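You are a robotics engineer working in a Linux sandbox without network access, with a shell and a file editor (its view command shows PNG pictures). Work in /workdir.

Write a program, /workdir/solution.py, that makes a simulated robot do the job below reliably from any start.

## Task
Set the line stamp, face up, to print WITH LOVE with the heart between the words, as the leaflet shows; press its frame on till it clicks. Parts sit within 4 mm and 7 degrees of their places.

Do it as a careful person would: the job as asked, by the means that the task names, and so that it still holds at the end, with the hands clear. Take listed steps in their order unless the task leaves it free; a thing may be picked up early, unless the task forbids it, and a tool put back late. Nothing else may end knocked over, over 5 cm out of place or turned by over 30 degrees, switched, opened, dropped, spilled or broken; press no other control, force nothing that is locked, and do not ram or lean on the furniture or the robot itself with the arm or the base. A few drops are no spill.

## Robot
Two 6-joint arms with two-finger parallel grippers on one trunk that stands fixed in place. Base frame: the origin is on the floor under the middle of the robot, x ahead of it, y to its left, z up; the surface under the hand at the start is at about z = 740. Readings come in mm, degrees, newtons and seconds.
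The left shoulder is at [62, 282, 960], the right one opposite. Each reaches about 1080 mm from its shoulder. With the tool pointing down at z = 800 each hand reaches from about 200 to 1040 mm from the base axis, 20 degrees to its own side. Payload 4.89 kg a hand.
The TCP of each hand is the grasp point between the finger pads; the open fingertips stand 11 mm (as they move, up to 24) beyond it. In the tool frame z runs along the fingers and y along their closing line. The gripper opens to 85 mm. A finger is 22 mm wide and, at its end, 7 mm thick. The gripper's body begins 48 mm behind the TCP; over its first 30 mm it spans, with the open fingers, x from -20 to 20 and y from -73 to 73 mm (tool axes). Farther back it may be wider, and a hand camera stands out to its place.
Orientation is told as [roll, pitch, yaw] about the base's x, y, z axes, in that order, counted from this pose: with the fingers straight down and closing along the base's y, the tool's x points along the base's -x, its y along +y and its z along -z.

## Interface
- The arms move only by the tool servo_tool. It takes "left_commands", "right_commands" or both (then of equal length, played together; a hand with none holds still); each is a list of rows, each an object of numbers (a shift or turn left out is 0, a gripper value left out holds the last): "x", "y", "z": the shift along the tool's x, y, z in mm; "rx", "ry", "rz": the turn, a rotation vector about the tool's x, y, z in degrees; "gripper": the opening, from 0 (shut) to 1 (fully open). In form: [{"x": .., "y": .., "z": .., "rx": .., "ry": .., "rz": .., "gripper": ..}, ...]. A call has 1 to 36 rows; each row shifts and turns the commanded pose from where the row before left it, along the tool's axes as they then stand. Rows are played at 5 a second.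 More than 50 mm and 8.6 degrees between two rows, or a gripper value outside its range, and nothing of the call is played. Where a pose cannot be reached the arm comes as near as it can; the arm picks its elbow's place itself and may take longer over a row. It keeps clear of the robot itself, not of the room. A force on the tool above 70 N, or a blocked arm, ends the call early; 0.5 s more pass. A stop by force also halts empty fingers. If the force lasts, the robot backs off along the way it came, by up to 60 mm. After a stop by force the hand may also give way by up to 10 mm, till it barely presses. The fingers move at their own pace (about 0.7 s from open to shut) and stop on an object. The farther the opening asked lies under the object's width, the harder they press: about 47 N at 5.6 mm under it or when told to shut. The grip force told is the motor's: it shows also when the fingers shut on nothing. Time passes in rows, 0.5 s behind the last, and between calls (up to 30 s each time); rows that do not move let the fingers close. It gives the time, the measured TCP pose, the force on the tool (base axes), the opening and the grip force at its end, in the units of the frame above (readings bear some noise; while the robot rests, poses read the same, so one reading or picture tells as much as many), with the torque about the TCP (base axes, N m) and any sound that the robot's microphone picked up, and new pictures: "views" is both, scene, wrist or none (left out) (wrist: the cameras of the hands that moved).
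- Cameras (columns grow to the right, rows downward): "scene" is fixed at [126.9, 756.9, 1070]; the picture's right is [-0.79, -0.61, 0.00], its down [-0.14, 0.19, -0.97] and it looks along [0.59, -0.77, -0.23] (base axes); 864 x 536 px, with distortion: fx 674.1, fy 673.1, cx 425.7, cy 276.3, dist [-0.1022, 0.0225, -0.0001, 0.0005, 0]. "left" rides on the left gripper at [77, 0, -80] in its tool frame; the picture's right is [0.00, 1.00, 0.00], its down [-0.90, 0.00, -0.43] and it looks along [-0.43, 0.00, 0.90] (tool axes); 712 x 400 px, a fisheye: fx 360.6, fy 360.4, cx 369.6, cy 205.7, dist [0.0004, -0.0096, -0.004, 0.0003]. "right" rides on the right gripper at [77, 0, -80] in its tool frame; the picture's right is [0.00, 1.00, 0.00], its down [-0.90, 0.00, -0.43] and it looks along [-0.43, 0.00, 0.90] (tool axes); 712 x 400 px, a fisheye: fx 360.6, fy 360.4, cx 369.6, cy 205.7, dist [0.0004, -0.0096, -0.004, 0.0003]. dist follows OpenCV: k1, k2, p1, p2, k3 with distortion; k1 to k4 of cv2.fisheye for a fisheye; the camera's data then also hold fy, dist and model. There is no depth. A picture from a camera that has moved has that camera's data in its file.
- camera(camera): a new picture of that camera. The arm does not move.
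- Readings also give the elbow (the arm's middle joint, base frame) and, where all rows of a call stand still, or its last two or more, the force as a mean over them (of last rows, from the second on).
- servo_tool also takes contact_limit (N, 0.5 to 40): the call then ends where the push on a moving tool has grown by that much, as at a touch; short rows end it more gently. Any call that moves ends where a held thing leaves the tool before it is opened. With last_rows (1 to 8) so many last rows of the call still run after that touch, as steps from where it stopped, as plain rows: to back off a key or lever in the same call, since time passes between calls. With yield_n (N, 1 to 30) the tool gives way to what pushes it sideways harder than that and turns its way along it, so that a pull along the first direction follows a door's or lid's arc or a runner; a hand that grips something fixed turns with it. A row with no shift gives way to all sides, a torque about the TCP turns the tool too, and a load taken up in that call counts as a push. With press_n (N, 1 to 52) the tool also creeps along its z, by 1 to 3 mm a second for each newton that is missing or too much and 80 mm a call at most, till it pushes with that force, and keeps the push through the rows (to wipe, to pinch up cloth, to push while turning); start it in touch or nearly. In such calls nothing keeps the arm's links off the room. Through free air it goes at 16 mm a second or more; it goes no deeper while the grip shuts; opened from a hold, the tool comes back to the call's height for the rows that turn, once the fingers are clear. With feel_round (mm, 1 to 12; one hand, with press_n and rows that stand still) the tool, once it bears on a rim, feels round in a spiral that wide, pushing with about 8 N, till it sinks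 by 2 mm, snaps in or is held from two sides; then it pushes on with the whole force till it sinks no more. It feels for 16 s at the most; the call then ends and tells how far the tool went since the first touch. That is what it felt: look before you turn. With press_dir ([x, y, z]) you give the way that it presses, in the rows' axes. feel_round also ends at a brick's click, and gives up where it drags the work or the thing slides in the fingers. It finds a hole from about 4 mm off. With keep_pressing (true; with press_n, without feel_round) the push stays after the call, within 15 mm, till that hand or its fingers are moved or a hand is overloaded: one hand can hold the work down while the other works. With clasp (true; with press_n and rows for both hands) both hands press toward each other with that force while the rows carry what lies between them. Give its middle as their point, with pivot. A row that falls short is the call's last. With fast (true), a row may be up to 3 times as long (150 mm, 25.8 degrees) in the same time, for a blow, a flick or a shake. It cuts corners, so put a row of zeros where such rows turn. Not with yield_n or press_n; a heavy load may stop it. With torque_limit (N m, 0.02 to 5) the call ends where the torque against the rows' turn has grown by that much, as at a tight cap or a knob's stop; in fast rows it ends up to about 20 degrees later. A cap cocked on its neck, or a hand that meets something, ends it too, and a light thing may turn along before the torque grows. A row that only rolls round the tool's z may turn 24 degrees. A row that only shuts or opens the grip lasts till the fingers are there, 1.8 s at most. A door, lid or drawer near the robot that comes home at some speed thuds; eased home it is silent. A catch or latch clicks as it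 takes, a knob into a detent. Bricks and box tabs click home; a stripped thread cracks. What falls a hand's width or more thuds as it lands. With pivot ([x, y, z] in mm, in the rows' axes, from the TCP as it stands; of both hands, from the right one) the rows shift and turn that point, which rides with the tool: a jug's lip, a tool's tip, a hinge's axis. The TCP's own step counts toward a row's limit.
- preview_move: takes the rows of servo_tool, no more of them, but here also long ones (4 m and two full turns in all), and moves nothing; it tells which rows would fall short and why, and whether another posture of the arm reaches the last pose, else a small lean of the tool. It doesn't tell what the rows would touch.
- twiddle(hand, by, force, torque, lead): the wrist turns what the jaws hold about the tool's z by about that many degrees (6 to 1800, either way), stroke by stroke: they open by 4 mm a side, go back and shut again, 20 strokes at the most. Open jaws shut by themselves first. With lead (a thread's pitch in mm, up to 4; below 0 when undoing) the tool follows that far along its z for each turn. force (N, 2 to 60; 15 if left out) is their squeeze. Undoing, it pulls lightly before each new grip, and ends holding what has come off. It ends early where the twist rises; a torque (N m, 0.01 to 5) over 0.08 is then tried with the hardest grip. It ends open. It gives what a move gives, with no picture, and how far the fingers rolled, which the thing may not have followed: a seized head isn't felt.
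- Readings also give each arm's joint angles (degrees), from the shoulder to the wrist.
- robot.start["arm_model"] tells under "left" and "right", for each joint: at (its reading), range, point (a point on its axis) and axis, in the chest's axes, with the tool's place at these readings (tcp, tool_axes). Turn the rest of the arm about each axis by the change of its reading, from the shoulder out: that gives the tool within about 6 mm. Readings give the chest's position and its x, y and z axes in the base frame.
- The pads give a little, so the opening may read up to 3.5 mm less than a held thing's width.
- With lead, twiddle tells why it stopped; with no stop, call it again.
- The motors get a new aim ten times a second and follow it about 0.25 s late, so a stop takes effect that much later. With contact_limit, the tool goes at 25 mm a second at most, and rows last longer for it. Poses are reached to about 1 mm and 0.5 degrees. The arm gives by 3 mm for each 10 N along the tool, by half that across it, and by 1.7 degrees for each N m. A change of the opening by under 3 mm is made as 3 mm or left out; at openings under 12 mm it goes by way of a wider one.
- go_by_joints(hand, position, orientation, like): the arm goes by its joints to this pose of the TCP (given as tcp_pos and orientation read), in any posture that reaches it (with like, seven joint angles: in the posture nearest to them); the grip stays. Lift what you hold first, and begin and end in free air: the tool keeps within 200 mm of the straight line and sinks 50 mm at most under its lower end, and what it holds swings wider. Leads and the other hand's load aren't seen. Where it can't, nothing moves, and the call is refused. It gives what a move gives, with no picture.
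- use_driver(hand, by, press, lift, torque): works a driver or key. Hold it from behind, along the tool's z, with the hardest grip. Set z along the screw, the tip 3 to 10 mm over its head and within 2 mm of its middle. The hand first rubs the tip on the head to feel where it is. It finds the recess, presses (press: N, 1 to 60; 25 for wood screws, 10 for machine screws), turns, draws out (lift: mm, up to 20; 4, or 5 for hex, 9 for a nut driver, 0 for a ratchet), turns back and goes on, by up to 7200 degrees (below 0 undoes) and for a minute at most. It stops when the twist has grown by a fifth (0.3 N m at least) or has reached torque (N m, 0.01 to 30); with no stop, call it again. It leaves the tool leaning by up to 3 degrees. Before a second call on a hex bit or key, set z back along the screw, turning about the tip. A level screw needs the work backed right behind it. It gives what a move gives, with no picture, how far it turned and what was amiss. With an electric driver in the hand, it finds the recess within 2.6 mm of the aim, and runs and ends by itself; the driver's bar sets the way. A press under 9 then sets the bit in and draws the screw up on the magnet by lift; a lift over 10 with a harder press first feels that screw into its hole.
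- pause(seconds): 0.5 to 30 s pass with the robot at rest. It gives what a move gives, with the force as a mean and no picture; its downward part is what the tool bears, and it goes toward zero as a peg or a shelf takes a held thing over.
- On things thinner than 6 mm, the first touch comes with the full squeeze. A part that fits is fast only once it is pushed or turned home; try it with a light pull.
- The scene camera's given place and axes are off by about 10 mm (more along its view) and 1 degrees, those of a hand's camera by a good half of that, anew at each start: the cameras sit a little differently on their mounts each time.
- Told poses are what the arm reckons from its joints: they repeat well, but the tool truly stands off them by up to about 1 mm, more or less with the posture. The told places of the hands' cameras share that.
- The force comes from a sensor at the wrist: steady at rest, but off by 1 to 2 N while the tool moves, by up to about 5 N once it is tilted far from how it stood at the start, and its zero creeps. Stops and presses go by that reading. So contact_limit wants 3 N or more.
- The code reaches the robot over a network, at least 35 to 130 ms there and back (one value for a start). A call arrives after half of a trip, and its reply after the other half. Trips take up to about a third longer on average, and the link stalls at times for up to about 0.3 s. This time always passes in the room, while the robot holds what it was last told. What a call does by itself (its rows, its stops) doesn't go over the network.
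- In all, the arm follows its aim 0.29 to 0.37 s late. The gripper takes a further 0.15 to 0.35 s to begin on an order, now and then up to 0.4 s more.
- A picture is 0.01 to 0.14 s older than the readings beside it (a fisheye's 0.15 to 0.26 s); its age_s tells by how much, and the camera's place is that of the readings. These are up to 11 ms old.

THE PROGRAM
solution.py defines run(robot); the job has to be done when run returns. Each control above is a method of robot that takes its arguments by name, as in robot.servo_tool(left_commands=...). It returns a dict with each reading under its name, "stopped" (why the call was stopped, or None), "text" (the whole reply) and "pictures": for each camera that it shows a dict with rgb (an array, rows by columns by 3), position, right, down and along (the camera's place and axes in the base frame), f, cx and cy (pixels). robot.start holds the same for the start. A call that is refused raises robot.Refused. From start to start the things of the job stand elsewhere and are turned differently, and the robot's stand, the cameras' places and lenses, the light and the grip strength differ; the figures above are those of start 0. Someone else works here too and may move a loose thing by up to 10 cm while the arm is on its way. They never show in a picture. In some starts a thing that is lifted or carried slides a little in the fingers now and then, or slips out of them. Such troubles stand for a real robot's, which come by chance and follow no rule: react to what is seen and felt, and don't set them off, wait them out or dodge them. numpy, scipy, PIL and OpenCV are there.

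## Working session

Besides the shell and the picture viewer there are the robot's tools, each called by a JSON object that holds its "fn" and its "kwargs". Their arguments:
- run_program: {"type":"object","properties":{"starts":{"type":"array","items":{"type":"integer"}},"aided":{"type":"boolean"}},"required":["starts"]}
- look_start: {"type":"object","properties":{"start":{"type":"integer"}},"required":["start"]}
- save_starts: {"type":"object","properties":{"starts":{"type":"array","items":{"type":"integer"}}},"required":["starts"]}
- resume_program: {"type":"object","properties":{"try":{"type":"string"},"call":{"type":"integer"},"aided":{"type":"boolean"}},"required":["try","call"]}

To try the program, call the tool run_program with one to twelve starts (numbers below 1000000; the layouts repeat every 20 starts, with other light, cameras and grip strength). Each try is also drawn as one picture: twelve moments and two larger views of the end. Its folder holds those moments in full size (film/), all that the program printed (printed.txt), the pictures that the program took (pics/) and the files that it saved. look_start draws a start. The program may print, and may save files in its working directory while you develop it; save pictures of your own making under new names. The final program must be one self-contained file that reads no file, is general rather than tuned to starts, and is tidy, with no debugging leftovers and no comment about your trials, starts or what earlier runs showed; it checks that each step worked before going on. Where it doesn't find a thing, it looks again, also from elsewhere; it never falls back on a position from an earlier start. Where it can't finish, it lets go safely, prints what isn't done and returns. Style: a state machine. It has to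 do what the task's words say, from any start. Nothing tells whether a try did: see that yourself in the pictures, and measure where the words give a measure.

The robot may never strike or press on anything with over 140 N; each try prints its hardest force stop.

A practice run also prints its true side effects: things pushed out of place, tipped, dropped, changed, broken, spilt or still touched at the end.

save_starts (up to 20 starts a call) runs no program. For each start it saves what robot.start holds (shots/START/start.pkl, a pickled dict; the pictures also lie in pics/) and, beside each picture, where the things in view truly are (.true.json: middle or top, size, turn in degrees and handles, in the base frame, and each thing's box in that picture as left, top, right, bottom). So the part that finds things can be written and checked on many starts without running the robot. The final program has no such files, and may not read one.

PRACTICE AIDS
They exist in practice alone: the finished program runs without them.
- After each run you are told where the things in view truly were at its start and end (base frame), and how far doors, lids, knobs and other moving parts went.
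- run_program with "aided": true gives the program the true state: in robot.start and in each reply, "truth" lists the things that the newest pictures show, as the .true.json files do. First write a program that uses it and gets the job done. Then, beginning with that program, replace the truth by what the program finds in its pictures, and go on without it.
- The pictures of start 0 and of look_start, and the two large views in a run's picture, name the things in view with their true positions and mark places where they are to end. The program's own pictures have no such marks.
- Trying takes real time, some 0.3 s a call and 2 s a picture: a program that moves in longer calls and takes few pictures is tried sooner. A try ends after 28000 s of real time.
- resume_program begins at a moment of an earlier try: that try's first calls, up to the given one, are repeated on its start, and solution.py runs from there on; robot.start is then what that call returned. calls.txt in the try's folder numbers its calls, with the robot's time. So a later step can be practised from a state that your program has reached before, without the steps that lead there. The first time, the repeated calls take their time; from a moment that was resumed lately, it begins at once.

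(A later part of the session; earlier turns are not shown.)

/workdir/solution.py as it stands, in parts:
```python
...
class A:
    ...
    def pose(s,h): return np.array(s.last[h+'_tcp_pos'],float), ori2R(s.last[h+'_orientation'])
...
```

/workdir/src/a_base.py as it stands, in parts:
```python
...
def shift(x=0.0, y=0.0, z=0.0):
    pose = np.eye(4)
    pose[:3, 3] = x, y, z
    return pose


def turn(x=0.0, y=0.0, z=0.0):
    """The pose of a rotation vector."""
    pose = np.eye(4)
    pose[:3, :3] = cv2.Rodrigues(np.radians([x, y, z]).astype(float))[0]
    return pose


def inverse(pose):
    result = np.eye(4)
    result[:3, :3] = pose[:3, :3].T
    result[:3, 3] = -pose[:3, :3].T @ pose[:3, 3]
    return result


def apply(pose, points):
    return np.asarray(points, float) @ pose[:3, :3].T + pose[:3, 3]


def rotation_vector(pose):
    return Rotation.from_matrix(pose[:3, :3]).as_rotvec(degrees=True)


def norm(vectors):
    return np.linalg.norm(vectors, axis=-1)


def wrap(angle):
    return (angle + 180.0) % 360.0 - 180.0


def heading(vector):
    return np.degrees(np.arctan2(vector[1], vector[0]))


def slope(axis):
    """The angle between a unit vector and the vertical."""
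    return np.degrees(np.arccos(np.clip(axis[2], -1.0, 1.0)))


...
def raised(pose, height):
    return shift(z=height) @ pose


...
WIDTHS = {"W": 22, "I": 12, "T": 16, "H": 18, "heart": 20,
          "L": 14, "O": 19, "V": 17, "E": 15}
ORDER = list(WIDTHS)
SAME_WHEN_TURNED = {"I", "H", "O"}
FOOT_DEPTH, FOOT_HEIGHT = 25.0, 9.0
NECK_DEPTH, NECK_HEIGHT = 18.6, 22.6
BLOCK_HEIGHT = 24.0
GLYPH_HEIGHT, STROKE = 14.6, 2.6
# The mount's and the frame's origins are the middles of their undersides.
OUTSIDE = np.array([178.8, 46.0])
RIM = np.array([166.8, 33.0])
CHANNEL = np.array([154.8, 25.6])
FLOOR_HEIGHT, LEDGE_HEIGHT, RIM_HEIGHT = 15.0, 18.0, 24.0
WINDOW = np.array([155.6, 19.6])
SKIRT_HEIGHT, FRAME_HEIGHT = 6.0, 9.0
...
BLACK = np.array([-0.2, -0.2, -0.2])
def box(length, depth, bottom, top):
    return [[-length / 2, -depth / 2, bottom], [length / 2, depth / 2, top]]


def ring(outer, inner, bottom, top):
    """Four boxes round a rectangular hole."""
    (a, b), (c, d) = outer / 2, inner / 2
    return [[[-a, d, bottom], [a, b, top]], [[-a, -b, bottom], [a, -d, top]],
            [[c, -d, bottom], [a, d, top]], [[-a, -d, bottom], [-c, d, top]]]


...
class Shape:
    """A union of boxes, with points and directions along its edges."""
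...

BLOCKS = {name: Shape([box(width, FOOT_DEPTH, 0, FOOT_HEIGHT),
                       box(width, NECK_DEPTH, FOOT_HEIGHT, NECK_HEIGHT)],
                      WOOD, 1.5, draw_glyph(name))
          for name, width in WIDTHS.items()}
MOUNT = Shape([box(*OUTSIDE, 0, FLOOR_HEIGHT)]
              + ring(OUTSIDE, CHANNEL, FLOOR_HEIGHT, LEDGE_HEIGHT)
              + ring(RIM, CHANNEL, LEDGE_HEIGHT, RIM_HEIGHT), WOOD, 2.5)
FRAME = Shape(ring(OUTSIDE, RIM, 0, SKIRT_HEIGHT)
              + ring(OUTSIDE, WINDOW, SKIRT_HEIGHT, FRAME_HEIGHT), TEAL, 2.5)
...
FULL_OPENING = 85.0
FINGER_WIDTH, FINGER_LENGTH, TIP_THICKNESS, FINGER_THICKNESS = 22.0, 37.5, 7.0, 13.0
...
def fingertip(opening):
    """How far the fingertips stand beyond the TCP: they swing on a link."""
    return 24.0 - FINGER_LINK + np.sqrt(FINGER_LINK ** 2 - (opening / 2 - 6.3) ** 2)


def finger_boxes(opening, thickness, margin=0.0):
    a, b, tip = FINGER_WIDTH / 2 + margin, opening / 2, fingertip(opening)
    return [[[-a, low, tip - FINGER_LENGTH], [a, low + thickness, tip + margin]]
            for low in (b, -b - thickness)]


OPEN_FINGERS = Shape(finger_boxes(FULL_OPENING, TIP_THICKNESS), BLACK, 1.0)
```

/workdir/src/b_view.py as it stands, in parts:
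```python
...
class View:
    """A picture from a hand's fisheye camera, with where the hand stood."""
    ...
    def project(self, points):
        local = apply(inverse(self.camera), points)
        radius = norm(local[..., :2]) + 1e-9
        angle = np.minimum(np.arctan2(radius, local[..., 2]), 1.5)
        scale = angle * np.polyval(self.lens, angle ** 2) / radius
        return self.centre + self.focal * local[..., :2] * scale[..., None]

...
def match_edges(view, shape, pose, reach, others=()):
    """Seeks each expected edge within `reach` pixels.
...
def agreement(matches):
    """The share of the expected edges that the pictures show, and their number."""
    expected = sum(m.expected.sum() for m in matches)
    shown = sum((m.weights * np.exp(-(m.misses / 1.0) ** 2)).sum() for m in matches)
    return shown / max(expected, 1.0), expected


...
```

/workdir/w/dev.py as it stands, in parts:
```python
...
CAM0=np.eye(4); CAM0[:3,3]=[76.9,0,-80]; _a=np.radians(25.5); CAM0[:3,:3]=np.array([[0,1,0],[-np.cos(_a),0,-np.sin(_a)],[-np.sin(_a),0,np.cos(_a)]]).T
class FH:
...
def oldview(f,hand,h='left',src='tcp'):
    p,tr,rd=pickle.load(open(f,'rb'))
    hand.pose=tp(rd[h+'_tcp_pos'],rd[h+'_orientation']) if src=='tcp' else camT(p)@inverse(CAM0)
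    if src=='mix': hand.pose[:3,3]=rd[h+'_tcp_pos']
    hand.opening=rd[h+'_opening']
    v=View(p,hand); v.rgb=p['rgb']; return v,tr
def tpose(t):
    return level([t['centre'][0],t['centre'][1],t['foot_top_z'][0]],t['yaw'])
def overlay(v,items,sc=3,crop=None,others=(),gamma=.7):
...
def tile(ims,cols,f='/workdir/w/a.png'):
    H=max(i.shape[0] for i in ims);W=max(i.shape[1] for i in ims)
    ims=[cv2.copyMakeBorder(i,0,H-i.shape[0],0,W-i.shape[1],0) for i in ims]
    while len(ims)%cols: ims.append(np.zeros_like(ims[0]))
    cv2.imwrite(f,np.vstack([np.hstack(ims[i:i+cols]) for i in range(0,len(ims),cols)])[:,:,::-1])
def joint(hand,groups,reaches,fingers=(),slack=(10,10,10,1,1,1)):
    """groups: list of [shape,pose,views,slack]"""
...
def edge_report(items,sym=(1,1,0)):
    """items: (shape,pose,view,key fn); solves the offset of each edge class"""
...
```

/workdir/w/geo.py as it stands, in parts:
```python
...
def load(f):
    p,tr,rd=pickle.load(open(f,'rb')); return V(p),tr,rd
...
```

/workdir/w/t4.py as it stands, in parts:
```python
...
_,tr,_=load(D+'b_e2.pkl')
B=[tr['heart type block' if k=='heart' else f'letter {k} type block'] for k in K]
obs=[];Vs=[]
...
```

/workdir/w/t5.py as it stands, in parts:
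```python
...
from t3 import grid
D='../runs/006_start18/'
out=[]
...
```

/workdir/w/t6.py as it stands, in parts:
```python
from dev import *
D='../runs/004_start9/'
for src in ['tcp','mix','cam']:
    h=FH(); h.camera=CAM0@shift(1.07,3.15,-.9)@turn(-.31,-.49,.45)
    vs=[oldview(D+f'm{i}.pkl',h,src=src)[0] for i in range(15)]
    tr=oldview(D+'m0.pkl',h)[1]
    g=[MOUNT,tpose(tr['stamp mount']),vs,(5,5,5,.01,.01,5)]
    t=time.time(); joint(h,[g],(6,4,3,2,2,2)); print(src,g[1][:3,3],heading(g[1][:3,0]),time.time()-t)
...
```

View /workdir/w/a.png

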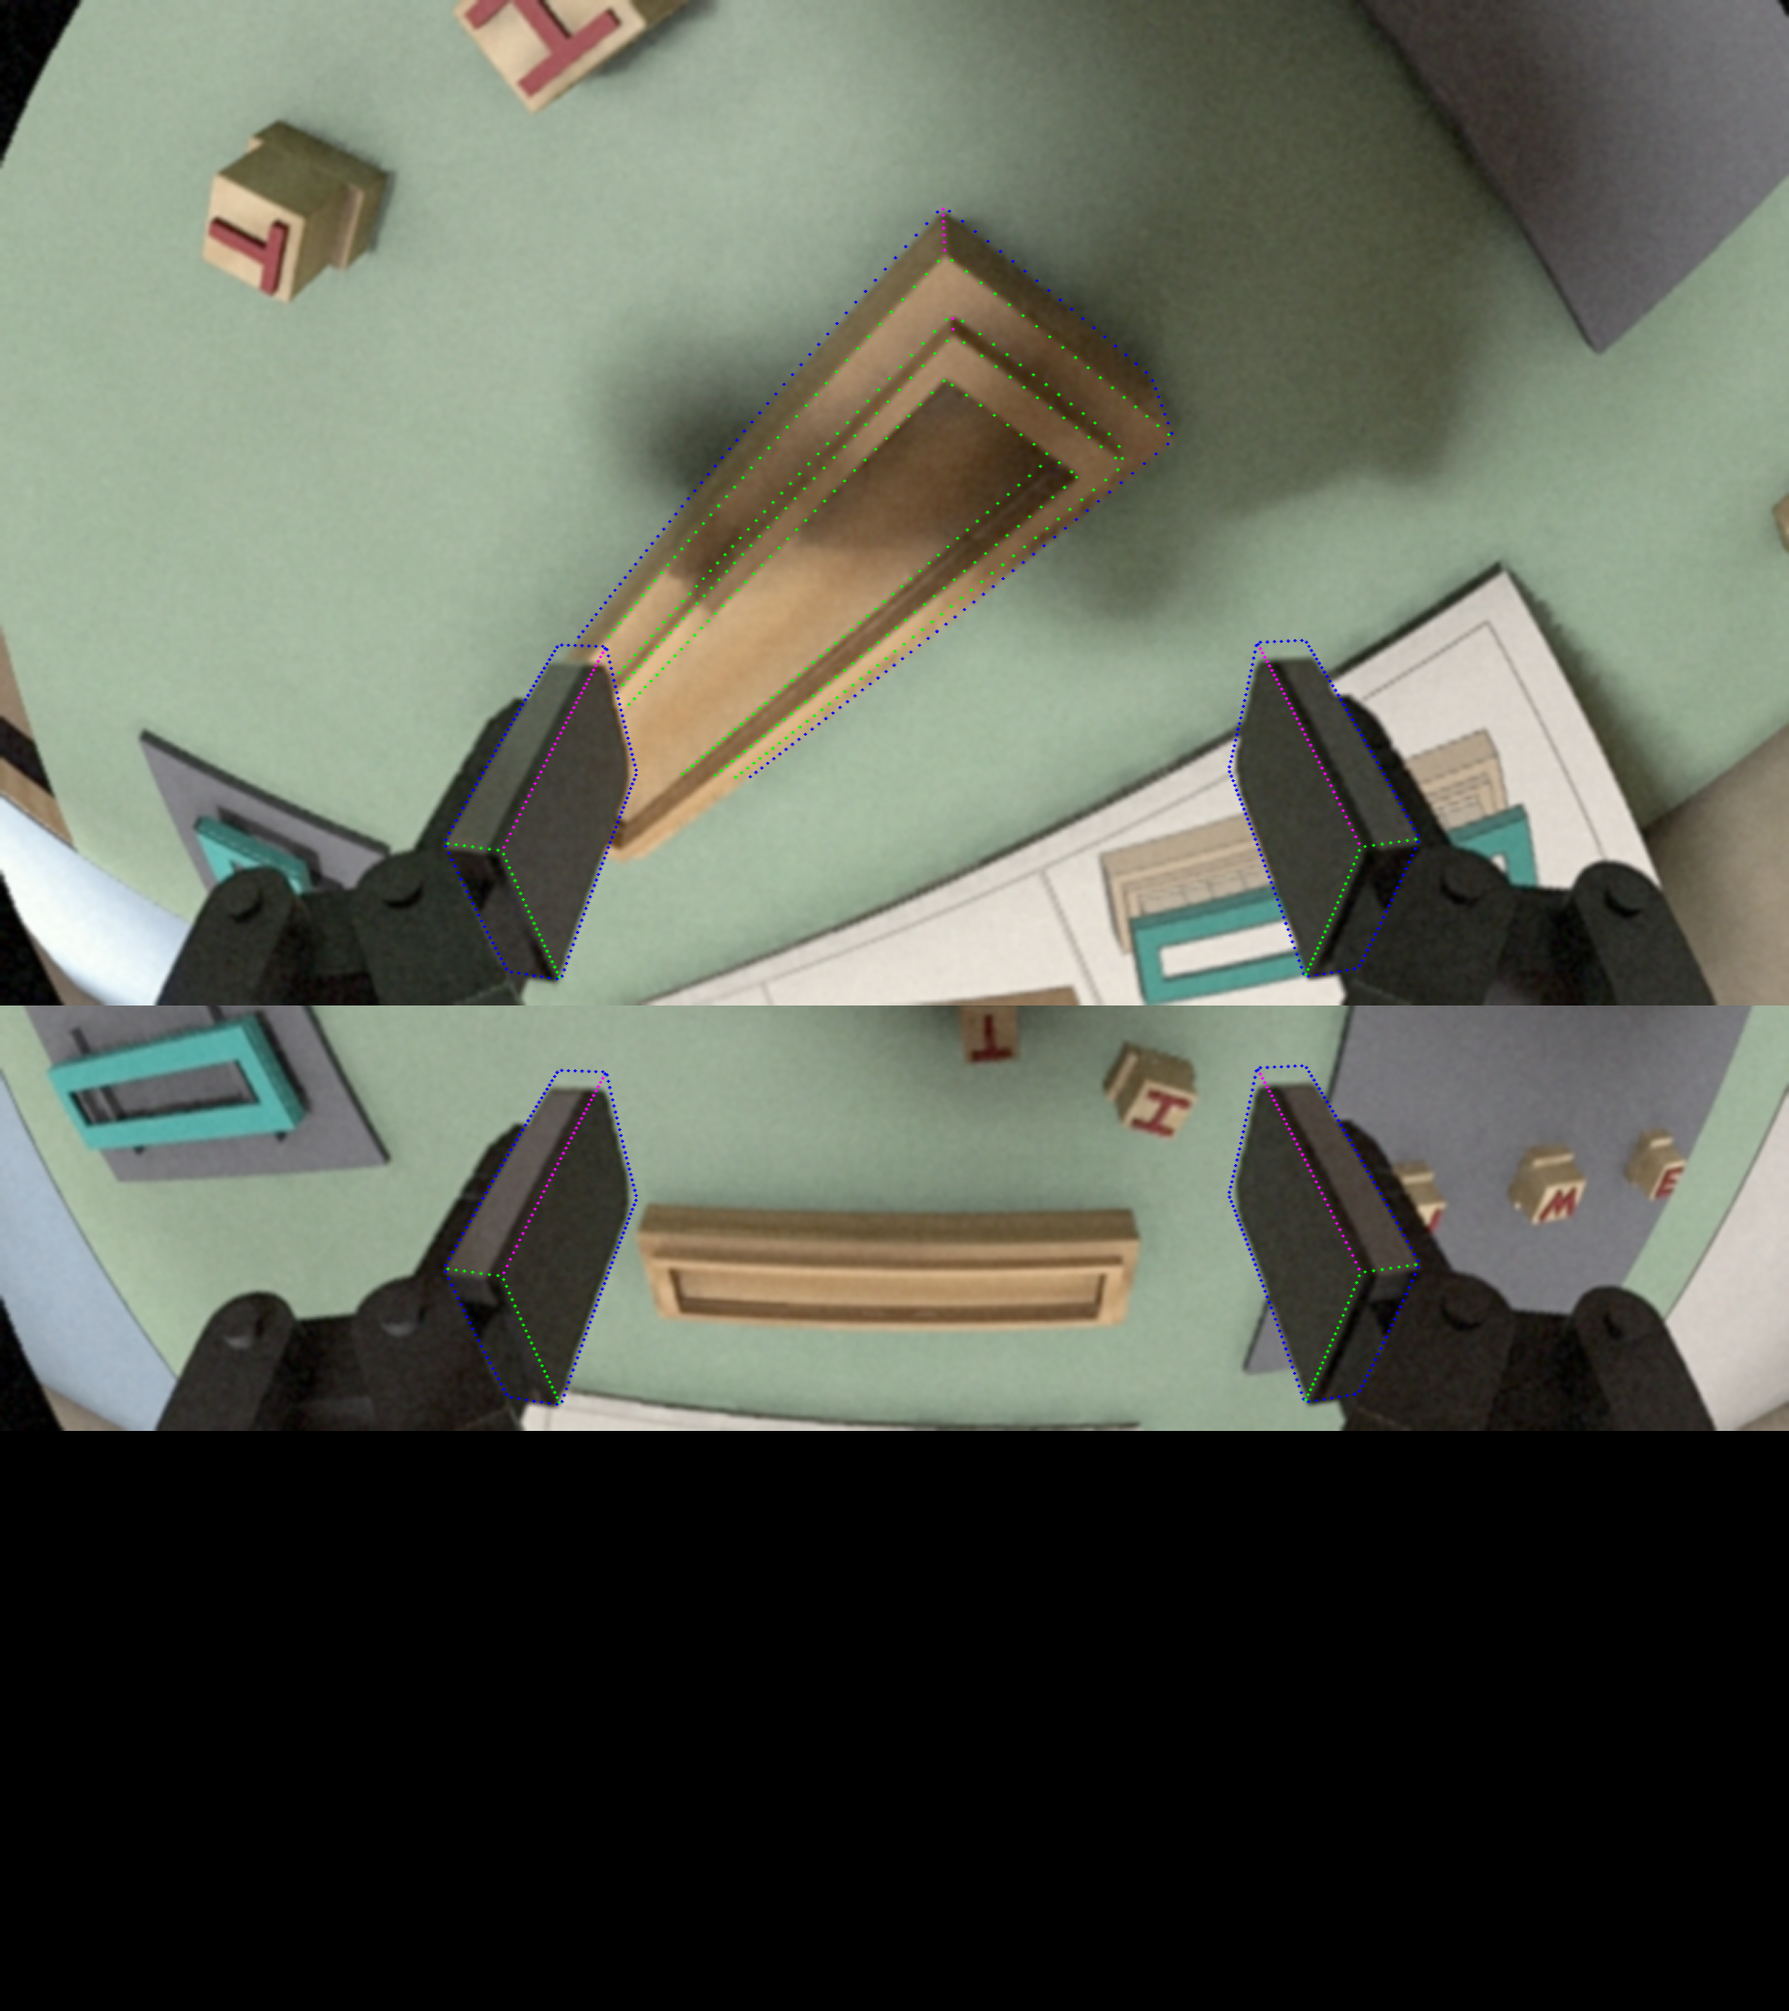

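```bash
cd /workdir/src; python3 - <<'EOF'
s=open('a_base.py').read()
s=s.replace("CHANNEL = np.array([154.8, 25.6])","CHANNEL = np.array([155.2, 26.0])").replace("OUTSIDE = np.array([178.8, 46.0])","OUTSIDE = np.array([179.0, 46.0])").replace("RIM = np.array([166.8, 33.0])","RIM = np.array([166.8, 32.9])")
s=s.replace("MOUNT = Shape([box(*OUTSIDE, 0, FLOOR_HEIGHT)]","MOUNT = Shape([box(*OUTSIDE, 0.8, FLOOR_HEIGHT)]")
s=s.replace("OPEN_FINGERS = Shape(finger_boxes(FULL_OPENING, TIP_THICKNESS), BLACK, 1.0)",
"""OPEN_FINGERS = Shape([[[-half, low, -26.0], [half, low + 6.8, tip]]
                      for low in (42.7, -49.5) for half, tip in ((10.7, 8.0), (8.0, 10.7))],
                     BLACK, 1.0)""")
open('a_base.py','w').write(s)
EOF
cd ../w; cat > t7.py <<'EOF'
from dev import *
D='../runs/004_start9/'
h=FH(); h.camera=CAM0@shift(1.07,3.15,-.9)@turn(-.31,-.49,.45)
vs=[oldview(D+f'm{i}.pkl',h,src='mix')[0] for i in range(15)]
tr=oldview(D+'m0.pkl',h)[1]
g=[MOUNT,tpose(tr['stamp mount']),vs,(5,5,5,.01,.01,5)]
joint(h,[g],(6,4,3,2,2,2)); print(g[1][:3,3],heading(g[1][:3,0]))
edge_report([(MOUNT,g[1],v,kf) for v in vs])
edge_report([(OPEN_FINGERS,v.tool,v,kf) for v in vs],(0,1,0))
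ims=[overlay(vs[2],[(OPEN_FINGERS,vs[2].tool)],5,(np.array([230,310]),60))]
# frame
print('FRAME')
h2=FH(); v2=[oldview(D+f'f{i}.pkl',h2,'right',src='mix')[0] for i in range(7)]
joint(h2,[],(30,24,20,16,12,8,6,4,3,2,2),v2[:2],(10,10,10,.3,.3,.3))
g2=[FRAME,tpose(tr['stamp frame']),v2,(5,5,5,.01,.01,5)]
joint(h2,[g2],(12,8,6,4,3,2,2,2)); print(g2[1][:3,3],heading(g2[1][:3,0]))
edge_report([(FRAME,g2[1],v,kf) for v in v2])
edge_report([(OPEN_FINGERS,v.tool,v,kf) for v in v2],(0,1,0))
ims.append(overlay(v2[2],[(OPEN_FINGERS,v2[2].tool)],5,(np.array([230,310]),60)))
print('BLOCKS')
D='../runs/006_start18/'
h3=FH(); h3.camera=CAM0@shift(7.09,-4.7,7.4)@turn(-.18,.19,.62)
G=[]
for n in ORDER:
    k=n.lower(); vv=[oldview(D+f'b_{k}{j}.pkl',h3,src='mix') for j in range(3)]
    t=vv[0][1]['heart type block' if k=='heart' else f'letter {k} type block']
    G.append([BLOCKS[n],tpose(t),[v[0] for v in vv],(5,5,.5,.01,.01,5)])
joint(h3,G,(6,4,3,2,2,2),[G[1][2][0]])
for n,g in zip(ORDER,G): print(n,g[1][:3,3],round(heading(g[1][:3,0]),1),[round(agreement([match_edges(v,g[0],g[1],2)])[0],2) for v in g[2]])
def kb(w): return lambda ax,l:('xyz'[ax],)+tuple(float(q) for q in np.delete(l-[w/2,0,0],ax).round(1))
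edge_report([(g[0],g[1],v,kb(WIDTHS[n])) for n,g in zip(ORDER,G) for v in g[2]])
edge_report([(OPEN_FINGERS,v.tool,v,kf) for v in G[1][2]],(0,1,0))
ims.append(overlay(G[1][2][0],[(OPEN_FINGERS,G[1][2][0].tool)],5,(np.array([220,320]),60)))
for g in G[0:9:3]: v=g[2][1]; ims.append(overlay(v,[(g[0],g[1])],5,(v.project(apply(g[1],g[0].middle)),60)))
tile(ims,3)
EOF
python3 t7.py
```

```text
cam [ 0.66  3.45 -2.21] [-0.22 -0.34  0.4 ] rms 0.4932
[772.25 -17.74 740.26] -90.47425412231262
('x', 13.0, 15.0) n 961 w 0.76 off [-0.22  0.34] sd [0.02 0.04]
('x', 13.0, 24.0) n 1663 w 0.86 off [ 0.02 -0.11] sd [0.01 0.02]
('x', 16.4, 18.0) n 174 w 0.38 off [0.45 0.56] sd [0.05 0.17]
('x', 16.4, 24.0) n 694 w 0.84 off [-0.04  0.06] sd [0.01 0.03]
('x', 16.5, 18.0) n 578 w 0.55 off [-0.38 -0.71] sd [0.03 0.07]
('x', 16.5, 24.0) n 1056 w 0.87 off [-0.02 -0.11] sd [0.01 0.02]
('x', 23.0, 0.8) n 819 w 0.88 off [0.03 0.43] sd [0.02 0.06]
('x', 23.0, 18.0) n 1805 w 0.83 off [ 0.02 -0.09] sd [0.01 0.02]
('y', 77.6, 15.0) n 214 w 0.89 off [-0.15  0.67] sd [0.04 0.08]
('y', 77.6, 24.0) n 244 w 0.95 off [0.04 0.29] sd [0.02 0.04]
('y', 83.4, 18.0) n 24 w 0.61 off [-0.22  0.07] sd [0.19 0.47]
('y', 83.4, 24.0) n 278 w 0.75 off [-0.12  0.33] sd [0.02 0.04]
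('y', 89.5, 0.8) n 36 w 0.75 off [-0.18  0.06] sd [0.14 0.48]
('y', 89.5, 18.0) n 388 w 0.95 off [-0.09  0.13] sd [0.02 0.04]
('z', 77.6, 13.0) n 78 w 0.24 off [0.39 0.19] sd [0.11 0.08]
('z', 83.4, 16.5) n 26 w 0.43 off [-0.   -0.05] sd [0.15 0.12]
('z', 89.5, 23.0) n 140 w 0.50 off [-0.39 -0.1 ] sd [0.07 0.05]
('x', 42.7, 8.0) n 180 w 0.53 off [-0.2   0.04] sd [0.21 0.45]
('x', 42.7, 10.7) n 480 w 0.83 off [ 0.22 -0.31] sd [0.2  0.43]
('y', 8.0, 10.7) n 30 w 0.91 off [-0.13 -0.09] sd [0.29 0.41]
('y', 10.7, 8.0) n 210 w 0.76 off [-0.4  -0.28] sd [0.29 0.41]
('z', -10.7, 42.7) n 1020 w 0.59 off [ 0.46 -0.22] sd [0.41 0.2 ]
('z', -8.0, 42.7) n 90 w 0.71 off [ 0.03 -0.05] sd [0.44 0.23]
('z', 8.0, 42.7) n 90 w 0.20 off [0.11 0.14] sd [0.42 0.27]
('z', 10.7, 49.5) n 1020 w 0.19 off [0.06 0.05] sd [0.38 0.29]
FRAME
cam [ 5.21 -1.7  -4.79] [0.09 0.3  0.25] rms 0.3618
cam [ 4.75 -1.87 -4.6 ] [0.08 0.54 0.21] rms 0.5263
[ 703.76 -335.01  752.81] -79.07568635333553
('x', 9.8, 6.0) n 496 w 0.64 off [0.51 0.75] sd [0.02 0.05]
('x', 9.8, 9.0) n 868 w 0.93 off [ 0.23 -0.2 ] sd [0.01 0.02]
('x', 16.4, -0.0) n 35 w 0.94 off [0.41 0.64] sd [0.42 0.27]
('x', 16.5, 0.0) n 31 w 0.95 off [0.38 0.59] sd [0.42 0.27]
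('x', 23.0, 0.0) n 355 w 0.86 off [-0.05  0.16] sd [0.03 0.05]
('x', 23.0, 9.0) n 974 w 0.94 off [-0.02 -0.09] sd [0.01 0.02]
('y', 77.8, 6.0) n 102 w 0.48 off [0.31 0.13] sd [0.06 0.14]
('y', 77.8, 9.0) n 109 w 0.91 off [ 0.13 -0.02] sd [0.05 0.1 ]
('y', 83.4, 0.0) n 13 w 0.90 off [0.37 0.32] sd [0.36 0.35]
('y', 89.5, 9.0) n 209 w 0.92 off [-0.07 -0.01] sd [0.04 0.08]
('z', 89.5, 23.0) n 27 w 0.54 off [-0.09 -0.16] sd [0.18 0.17]
('x', 42.7, 8.0) n 84 w 0.46 off [-0.16  0.2 ] sd [0.17 0.37]
('x', 42.7, 10.7) n 224 w 0.81 off [0.67 1.73] sd [0.11 0.25]
('y', 8.0, 10.7) n 14 w 0.95 off [0.42 0.33] sd [0.31 0.4 ]
('y', 10.7, 8.0) n 98 w 0.86 off [0.15 0.12] sd [0.3 0.4]
('z', -10.7, 42.7) n 455 w 0.66 off [-1.67  0.81] sd [0.19 0.09]
('z', -8.0, 42.7) n 42 w 0.71 off [-0.44 -0.07] sd [0.38 0.18]
('z', 8.0, 42.7) n 42 w 0.21 off [-0.37 -0.25] sd [0.4  0.24]
('z', 10.7, 49.5) n 476 w 0.19 off [-0.82  0.59] sd [0.24 0.17]
BLOCKS
cam [ 7.33 -3.26  6.74] [0.47 0.05 0.66] rms 0.5623
W [615.12 322.07 745.71] 134.9 [np.float64(0.73), np.float64(0.54), np.float64(0.76)]
I [616.6  433.51 739.79] 167.1 [np.float64(0.75), np.float64(0.66), np.float64(0.7)]
T [457.91  49.81 739.68] -92.9 [np.float64(0.79), np.float64(0.59), np.float64(0.67)]
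H [580.09 143.87 739.75] 79.2 [np.float64(0.73), np.float64(0.63), np.float64(0.75)]
heart [521.1  107.47 739.49] 102.4 [np.float64(0.73), np.float64(0.51), np.float64(0.7)]
L [595.95 279.26 745.43] 51.4 [np.float64(0.75), np.float64(0.63), np.float64(0.81)]
O [651.99 144.08 739.66] -137.5 [np.float64(0.76), np.float64(0.73), np.float64(0.77)]
V [440.22 443.38 739.68] 91.1 [np.float64(0.8), np.float64(0.58), np.float64(0.69)]
E [609.13 367.14 745.69] -90.3 [np.float64(0.72), np.float64(0.57), np.float64(0.76)]
('x', 9.3, 9.0) n 254 w 0.83 off [0.3  0.54] sd [0.03 0.1 ]
('x', 9.3, 22.6) n 612 w 0.87 off [ 0.14 -0.31] sd [0.01 0.02]
('x', 12.5, 0.0) n 242 w 0.92 off [0.16 1.02] sd [0.03 0.12]
('x', 12.5, 9.0) n 405 w 0.89 off [-0.01 -0.39] sd [0.01 0.05]
('y', 0.0, 0.0) n 409 w 0.88 off [0.1  0.69] sd [0.02 0.09]
('y', 0.0, 9.0) n 161 w 0.89 off [-0.04 -0.52] sd [0.02 0.05]
('y', 0.0, 22.6) n 648 w 0.86 off [-0.02 -0.46] sd [0.01 0.02]
('z', 0.0, 9.3) n 662 w 0.30 off [-0.23  0.08] sd [0.02 0.02]
('z', 0.0, 12.5) n 428 w 0.32 off [-0.12 -0.08] sd [0.03 0.02]
('x', 42.7, 8.0) n 36 w 0.51 off [-0.35  0.04] sd [0.18 0.33]
('x', 42.7, 10.7) n 96 w 0.78 off [0.34 0.45] sd [0.11 0.22]
('y', 8.0, 10.7) n 9 w 0.93 off [-0.04 -0.04] sd [0.32 0.39]
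('y', 10.7, 8.0) n 42 w 0.85 off [-0.26 -0.22] sd [0.32 0.39]
('z', -10.7, 42.7) n 141 w 0.82 off [ 0.34 -0.31] sd [0.18 0.09]
('z', -8.0, 42.7) n 18 w 0.76 off [-0.18 -0.12] sd [0.36 0.18]
('z', 10.7, 49.5) n 204 w 0.21 off [ 0.29 -0.35] sd [0.21 0.16]
```

View /workdir/w/a.png

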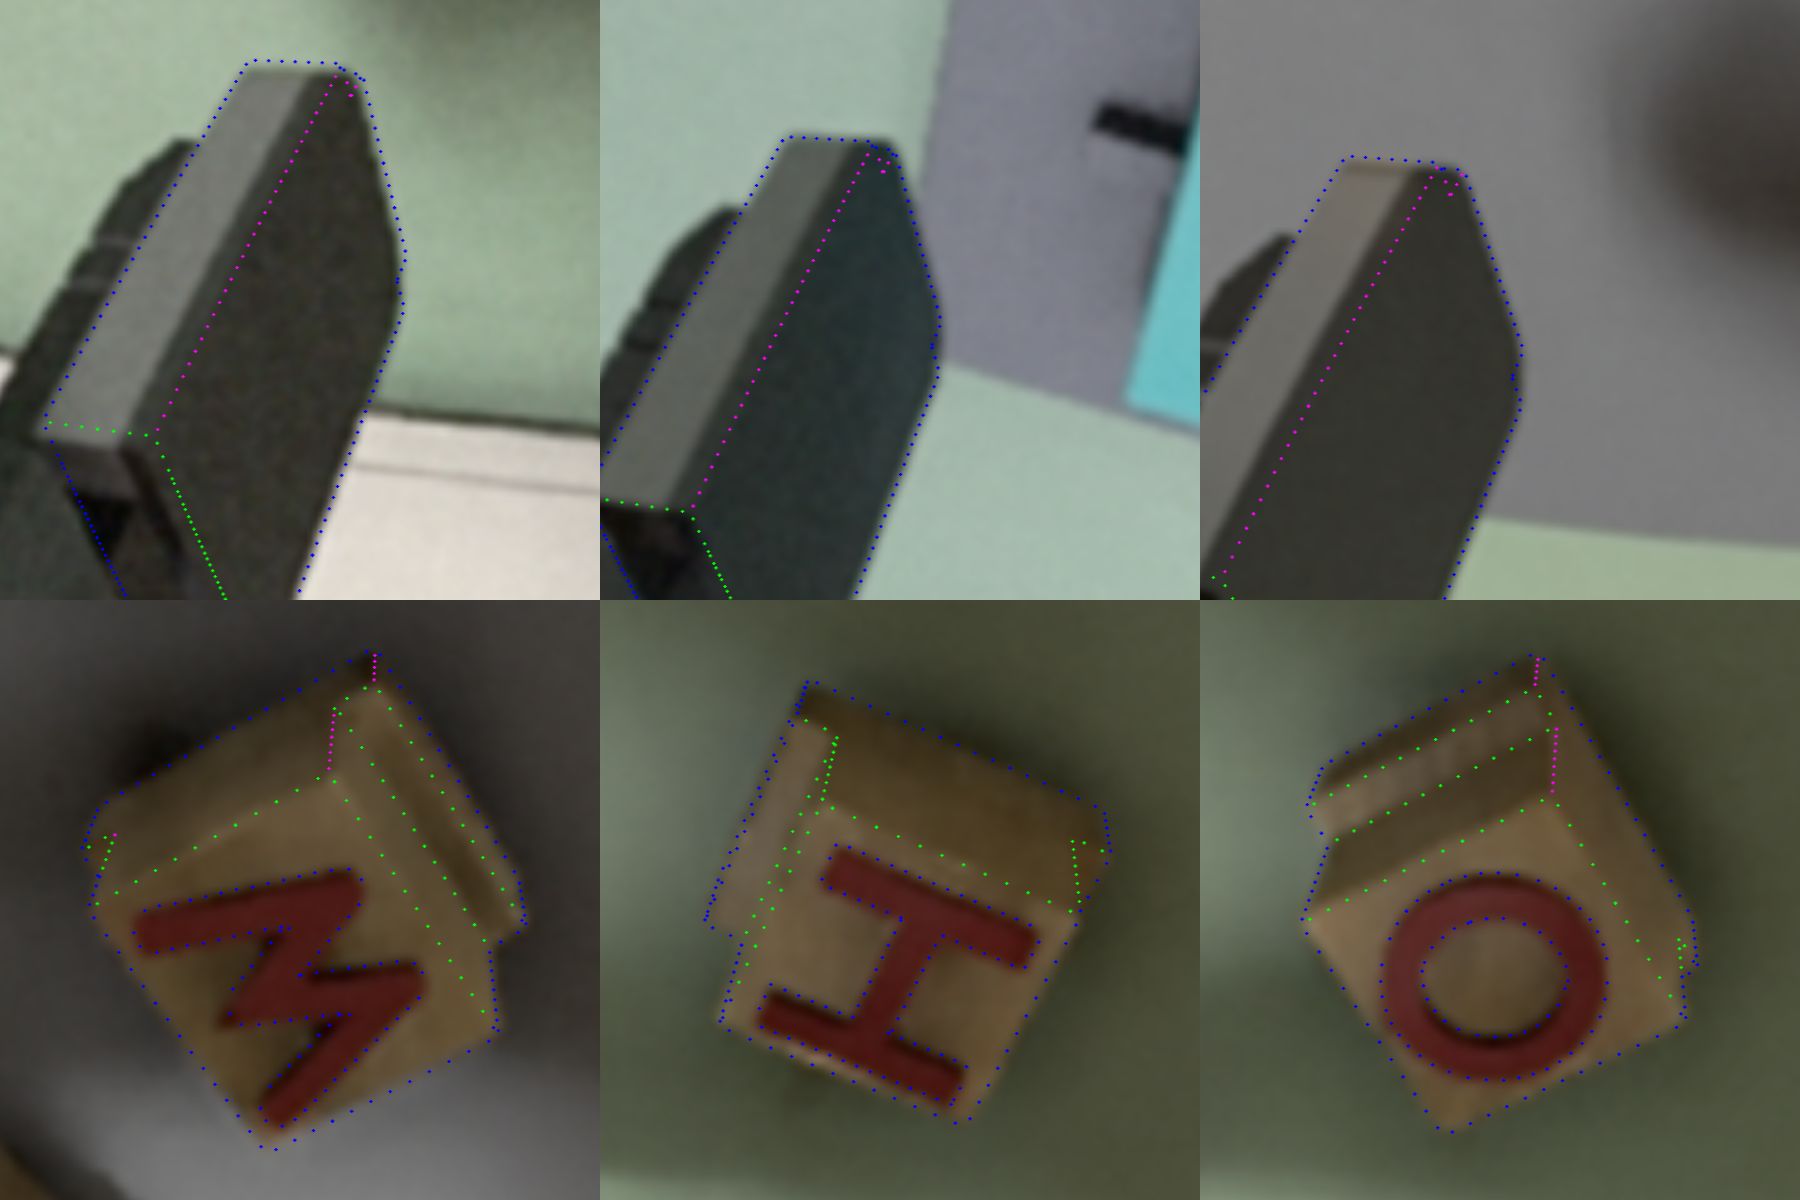

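```bash
cd /workdir/src; python3 - <<'EOF'
s=open('a_base.py').read()
s=s.replace("FOOT_DEPTH, FOOT_HEIGHT = 25.0, 9.0","FOOT_DEPTH, FOOT_HEIGHT = 25.0, 8.8").replace("NECK_DEPTH, NECK_HEIGHT = 18.6, 22.6","NECK_DEPTH, NECK_HEIGHT = 19.0, 22.2")
s=s.replace("BLOCK_HEIGHT = 24.0","BLOCK_HEIGHT = 23.8")
s=s.replace("WINDOW = np.array([155.6, 19.6])","SKIRT = np.array([167.6, 33.7])\nWINDOW = np.array([155.9, 20.1])").replace("ring(OUTSIDE, RIM, 0, SKIRT_HEIGHT)","ring(OUTSIDE, SKIRT, 0, SKIRT_HEIGHT)")
s=s.replace("box(width, FOOT_DEPTH, 0, FOOT_HEIGHT)","box(width, FOOT_DEPTH, 0.4, FOOT_HEIGHT)")
s=s.replace("((10.7, 8.0), (8.0, 10.7))","((10.5, 7.9), (8.0, 10.6))")
open('a_base.py','w').write(s)
EOF
cat > d_hand.py <<'EOF'


# ---------------------------------------------------------------------- hands

DOWN = turn(y=180)
ROW_SHIFT, ROW_TURN, ROWS_PER_CALL = 40.0, 8.0, 36
ROLL_LIMIT, STRETCH_MARGIN = 168.0, 10.0


def upright(position, yaw, lean=(0.0, 0.0)):
    """A tool pose: pointing down, turned by yaw, then leant about the base's x and y."""
    return shift(*position) @ turn(*lean) @ turn(z=yaw) @ DOWN


def yaw_and_lean(tool):
    axis = np.cross([0, 0, -1], tool[:3, 2])
    lean = axis[:2] / (norm(axis) + 1e-9) * slope(-tool[:3, 2])
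    return heading((turn(*-lean) @ tool @ DOWN)[:3, 0]), lean


def hand_spheres(opening):
    """Rows of x, y, z and radius that cover the hand and its wrist."""
    half, tip = opening / 2, fingertip(opening)
    side = [(x, half + y, tip - z, 0) for x in (-11, -4, 4, 11)
            for y, z in ((0, 0), (7, 0), (0, 8), (13, 6), (13, 16), (0, 26), (13, 26))]
    side += [(0, half + 8, tip - 40, 15), (0, half + 18, tip - 52, 16), (0, 53, -68, 21)]
    body = [(0, 0, -68, 26), (0, 0, -115, 42), (0, 0, -150, 42), (0, 0, -195, 46),
            (0, 0, -242, 58), (-38, 0, -98, 27), (55, 0, -106, 12), (78, 0, -94, 22)]
    return np.vstack([side, np.multiply(side, [1, -1, 1, 1]), body])


class Hand:
    """One arm: its readings, what it reaches, and its moves."""

    def __init__(self, robot, name):
        self.robot, self.name = robot, name
        self.side = 1 if name == "left" else -1
        self.read(robot.start)
        self.camera = self._told_camera(robot.start["pictures"][name])
        self.calibrated = False
        self.mat_colour = None
        self.rest = upright((430, 600 * self.side, 1020), 0)
        model = robot.start["arm_model"][name]
        base, shoulder, _, elbow, bend, wrist, flange = np.array(model["point"])
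        across, forward, down = np.array(model["axis"])[[1, 5, 6]]
        self.base = base + robot.start["chest position"]
        self.offset = (wrist - base) @ across
        self.span = sum(norm(np.cross(link, across)) for link in (elbow - shoulder, bend - elbow))
        self.wrist_link = abs((flange - wrist) @ forward)
        self.hand_length = abs((wrist - model["tcp"]) @ down)

    def _told_camera(self, picture):
        axes = np.transpose([picture[key] for key in ("right", "down", "along")])
        camera = shift(*picture["position"])
        camera[:3, :3] = Rotation.from_matrix(axes).as_matrix()
        return inverse(self.pose) @ camera

    def read(self, reply):
        angles = reply[f"{self.name}_orientation"]
        self.pose = shift(*reply[f"{self.name}_tcp_pos"])
        self.pose[:3, :3] = Rotation.from_euler("xyz", angles, degrees=True).as_matrix()
        self.pose = self.pose @ DOWN
        self.opening = reply[f"{self.name}_opening"]
        self.squeeze = reply[f"{self.name}_grasp_force"]
        self.force = np.array(reply[f"{self.name}_wrist_force"], float)

    def posture(self, tool):
        """The arm's heading, the last joint's roll and the wrist's bend for a tool pose."""
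        wrist = tool[:3, 3] - self.hand_length * tool[:3, 2]
        arm = wrist - self.base
        swing = np.arctan2(arm[1], arm[0]) - np.arcsin(self.offset / max(norm(arm[:2]), 150))
        across = np.array([-np.sin(swing), np.cos(swing), 0.0])
        forward = np.cross(tool[:3, 2], across)
        forward /= norm(forward) + 1e-9
        roll = np.degrees(np.arctan2(-forward @ tool[:3, 1], -forward @ tool[:3, 0]))
        bend = wrist - self.wrist_link * forward - self.offset * across
        return np.degrees(swing), roll, bend

    def reaches(self, tool):
        _, roll, bend = self.posture(tool)
        return (abs(roll) < ROLL_LIMIT and slope(-tool[:3, 2]) < 62
                and 220 < norm(bend - self.base) < self.span - STRETCH_MARGIN)

    def spheres(self, tool, opening, load=None):
        """Centres and radii that cover the arm's end and the corners of its load."""
        local = hand_spheres(opening)
        if load is not None:
            local = np.vstack([local, np.c_[load, np.zeros(len(load))]])
        bend = self.posture(tool)[2]
        wrist = tool[:3, 3] - self.hand_length * tool[:3, 2]
        return (np.vstack([apply(tool, local[:, :3]), bend, (bend + wrist) / 2]),
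                np.r_[local[:, 3], 60, 65])

    def glide(self, start, goal, step=ROW_SHIFT):
        """Poses on a straight line, turning the way that the last joint allows."""
        (yaw, lean), (last_yaw, last_lean) = yaw_and_lean(start), yaw_and_lean(goal)
        by_joints = sum(self.posture(goal)[:2]) - sum(self.posture(start)[:2])
        spin = by_joints + wrap(last_yaw - yaw - by_joints)
        way = goal[:3, 3] - start[:3, 3]
        count = int(max(norm(way) / step, (abs(spin) + norm(last_lean - lean)) / ROW_TURN)) + 1
        return [upright(start[:3, 3] + t * way, yaw + t * spin, lean + t * (last_lean - lean))
                for t in np.arange(1, count + 1) / count]

    def follow(self, poses, opening=None, still=0, **limits):
        """Plays one row for each pose, then `still` rows; stops where a call is stopped."""
        rows = []
        for before, after in itertools.pairwise([self.pose, *poses]):
            step = inverse(before) @ after
            values = np.r_[step[:3, 3], rotation_vector(step)].tolist()
            rows.append(dict(zip(("x", "y", "z", "rx", "ry", "rz"), values)))
        rows += [{} for _ in range(still)]
        if opening is not None:
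            rows[0]["gripper"] = float(np.clip(opening / FULL_OPENING, 0, 1))
        for first in range(0, len(rows), ROWS_PER_CALL):
            commands = {f"{self.name}_commands": rows[first:first + ROWS_PER_CALL]}
            reply = self.robot.servo_tool(**commands, **limits)
            self.read(reply)
            if reply["stopped"]:
                break
        return reply

    def move(self, goal, step=ROW_SHIFT, **options):
        return self.follow(self.glide(self.pose, goal, step), **options)

    def grip(self, opening):
        return self.follow([], opening, still=4)

    def picture(self):
        """A picture taken once the arm has settled."""
        self.follow([], still=1)
        return View(self.robot.camera(camera=self.name)["pictures"][self.name], self)
EOF
cd ../w; cat > devlog.py <<'EOF'


# ---- dev only: keeps every view
import pickle as _pickle
_LOG = {"n": 0}
_view_init = View.__init__
def _logged_view(self, picture, hand):
    _view_init(self, picture, hand)
    self.number = _LOG["n"] = _LOG["n"] + 1
    _pickle.dump(dict(picture={k: (cv2.imencode('.png', v)[1] if k == 'rgb' else v) for k, v in picture.items()}, name=hand.name, pose=hand.pose, opening=hand.opening,
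                      camera=hand.camera, mat=hand.mat_colour), open(f"v{self.number:03d}.pkl", "wb"))
View.__init__ = _logged_view
EOF
cat > collect.py <<'EOF'
def run(robot):
    L,R=Hand(robot,'left'),Hand(robot,'right')
    T={t['name']:t for t in robot.start['truth']}
    def go(h,p):
        r=h.move(p); v=View(robot.camera(camera=h.name)['pictures'][h.name],h) if False else h.picture()
        for t in r.get('truth',[]): T[t['name']]=t
        print(h.name,h.pose[:3,3],h.reaches(p),np.round(h.posture(h.pose)[:2],1),r[h.name+'_joint angles'],round(norm(h.posture(h.pose)[2]-h.base)),h.span,r['stopped'])
    L.move(raised(L.pose,1060-L.pose[2,3])); R.move(raised(R.pose,1060-R.pose[2,3]))
    R.move(R.rest)
    for x,y,lean in [(480,360,0),(740,360,10),(740,140,10),(480,60,0)]:
        go(L,upright((x,y,1060),0,(0,lean)))
    L.move(L.rest)
    for x,y,lean in [(480,-120,0),(520,-400,0)]:
        go(R,upright((x,y,1060),0,(0,lean)))
    _pickle.dump(T,open('truth.pkl','wb'))
EOF
cat ../src/[a-y]_*.py devlog.py collect.py > ../solution.py
```

```text
(no output)
```

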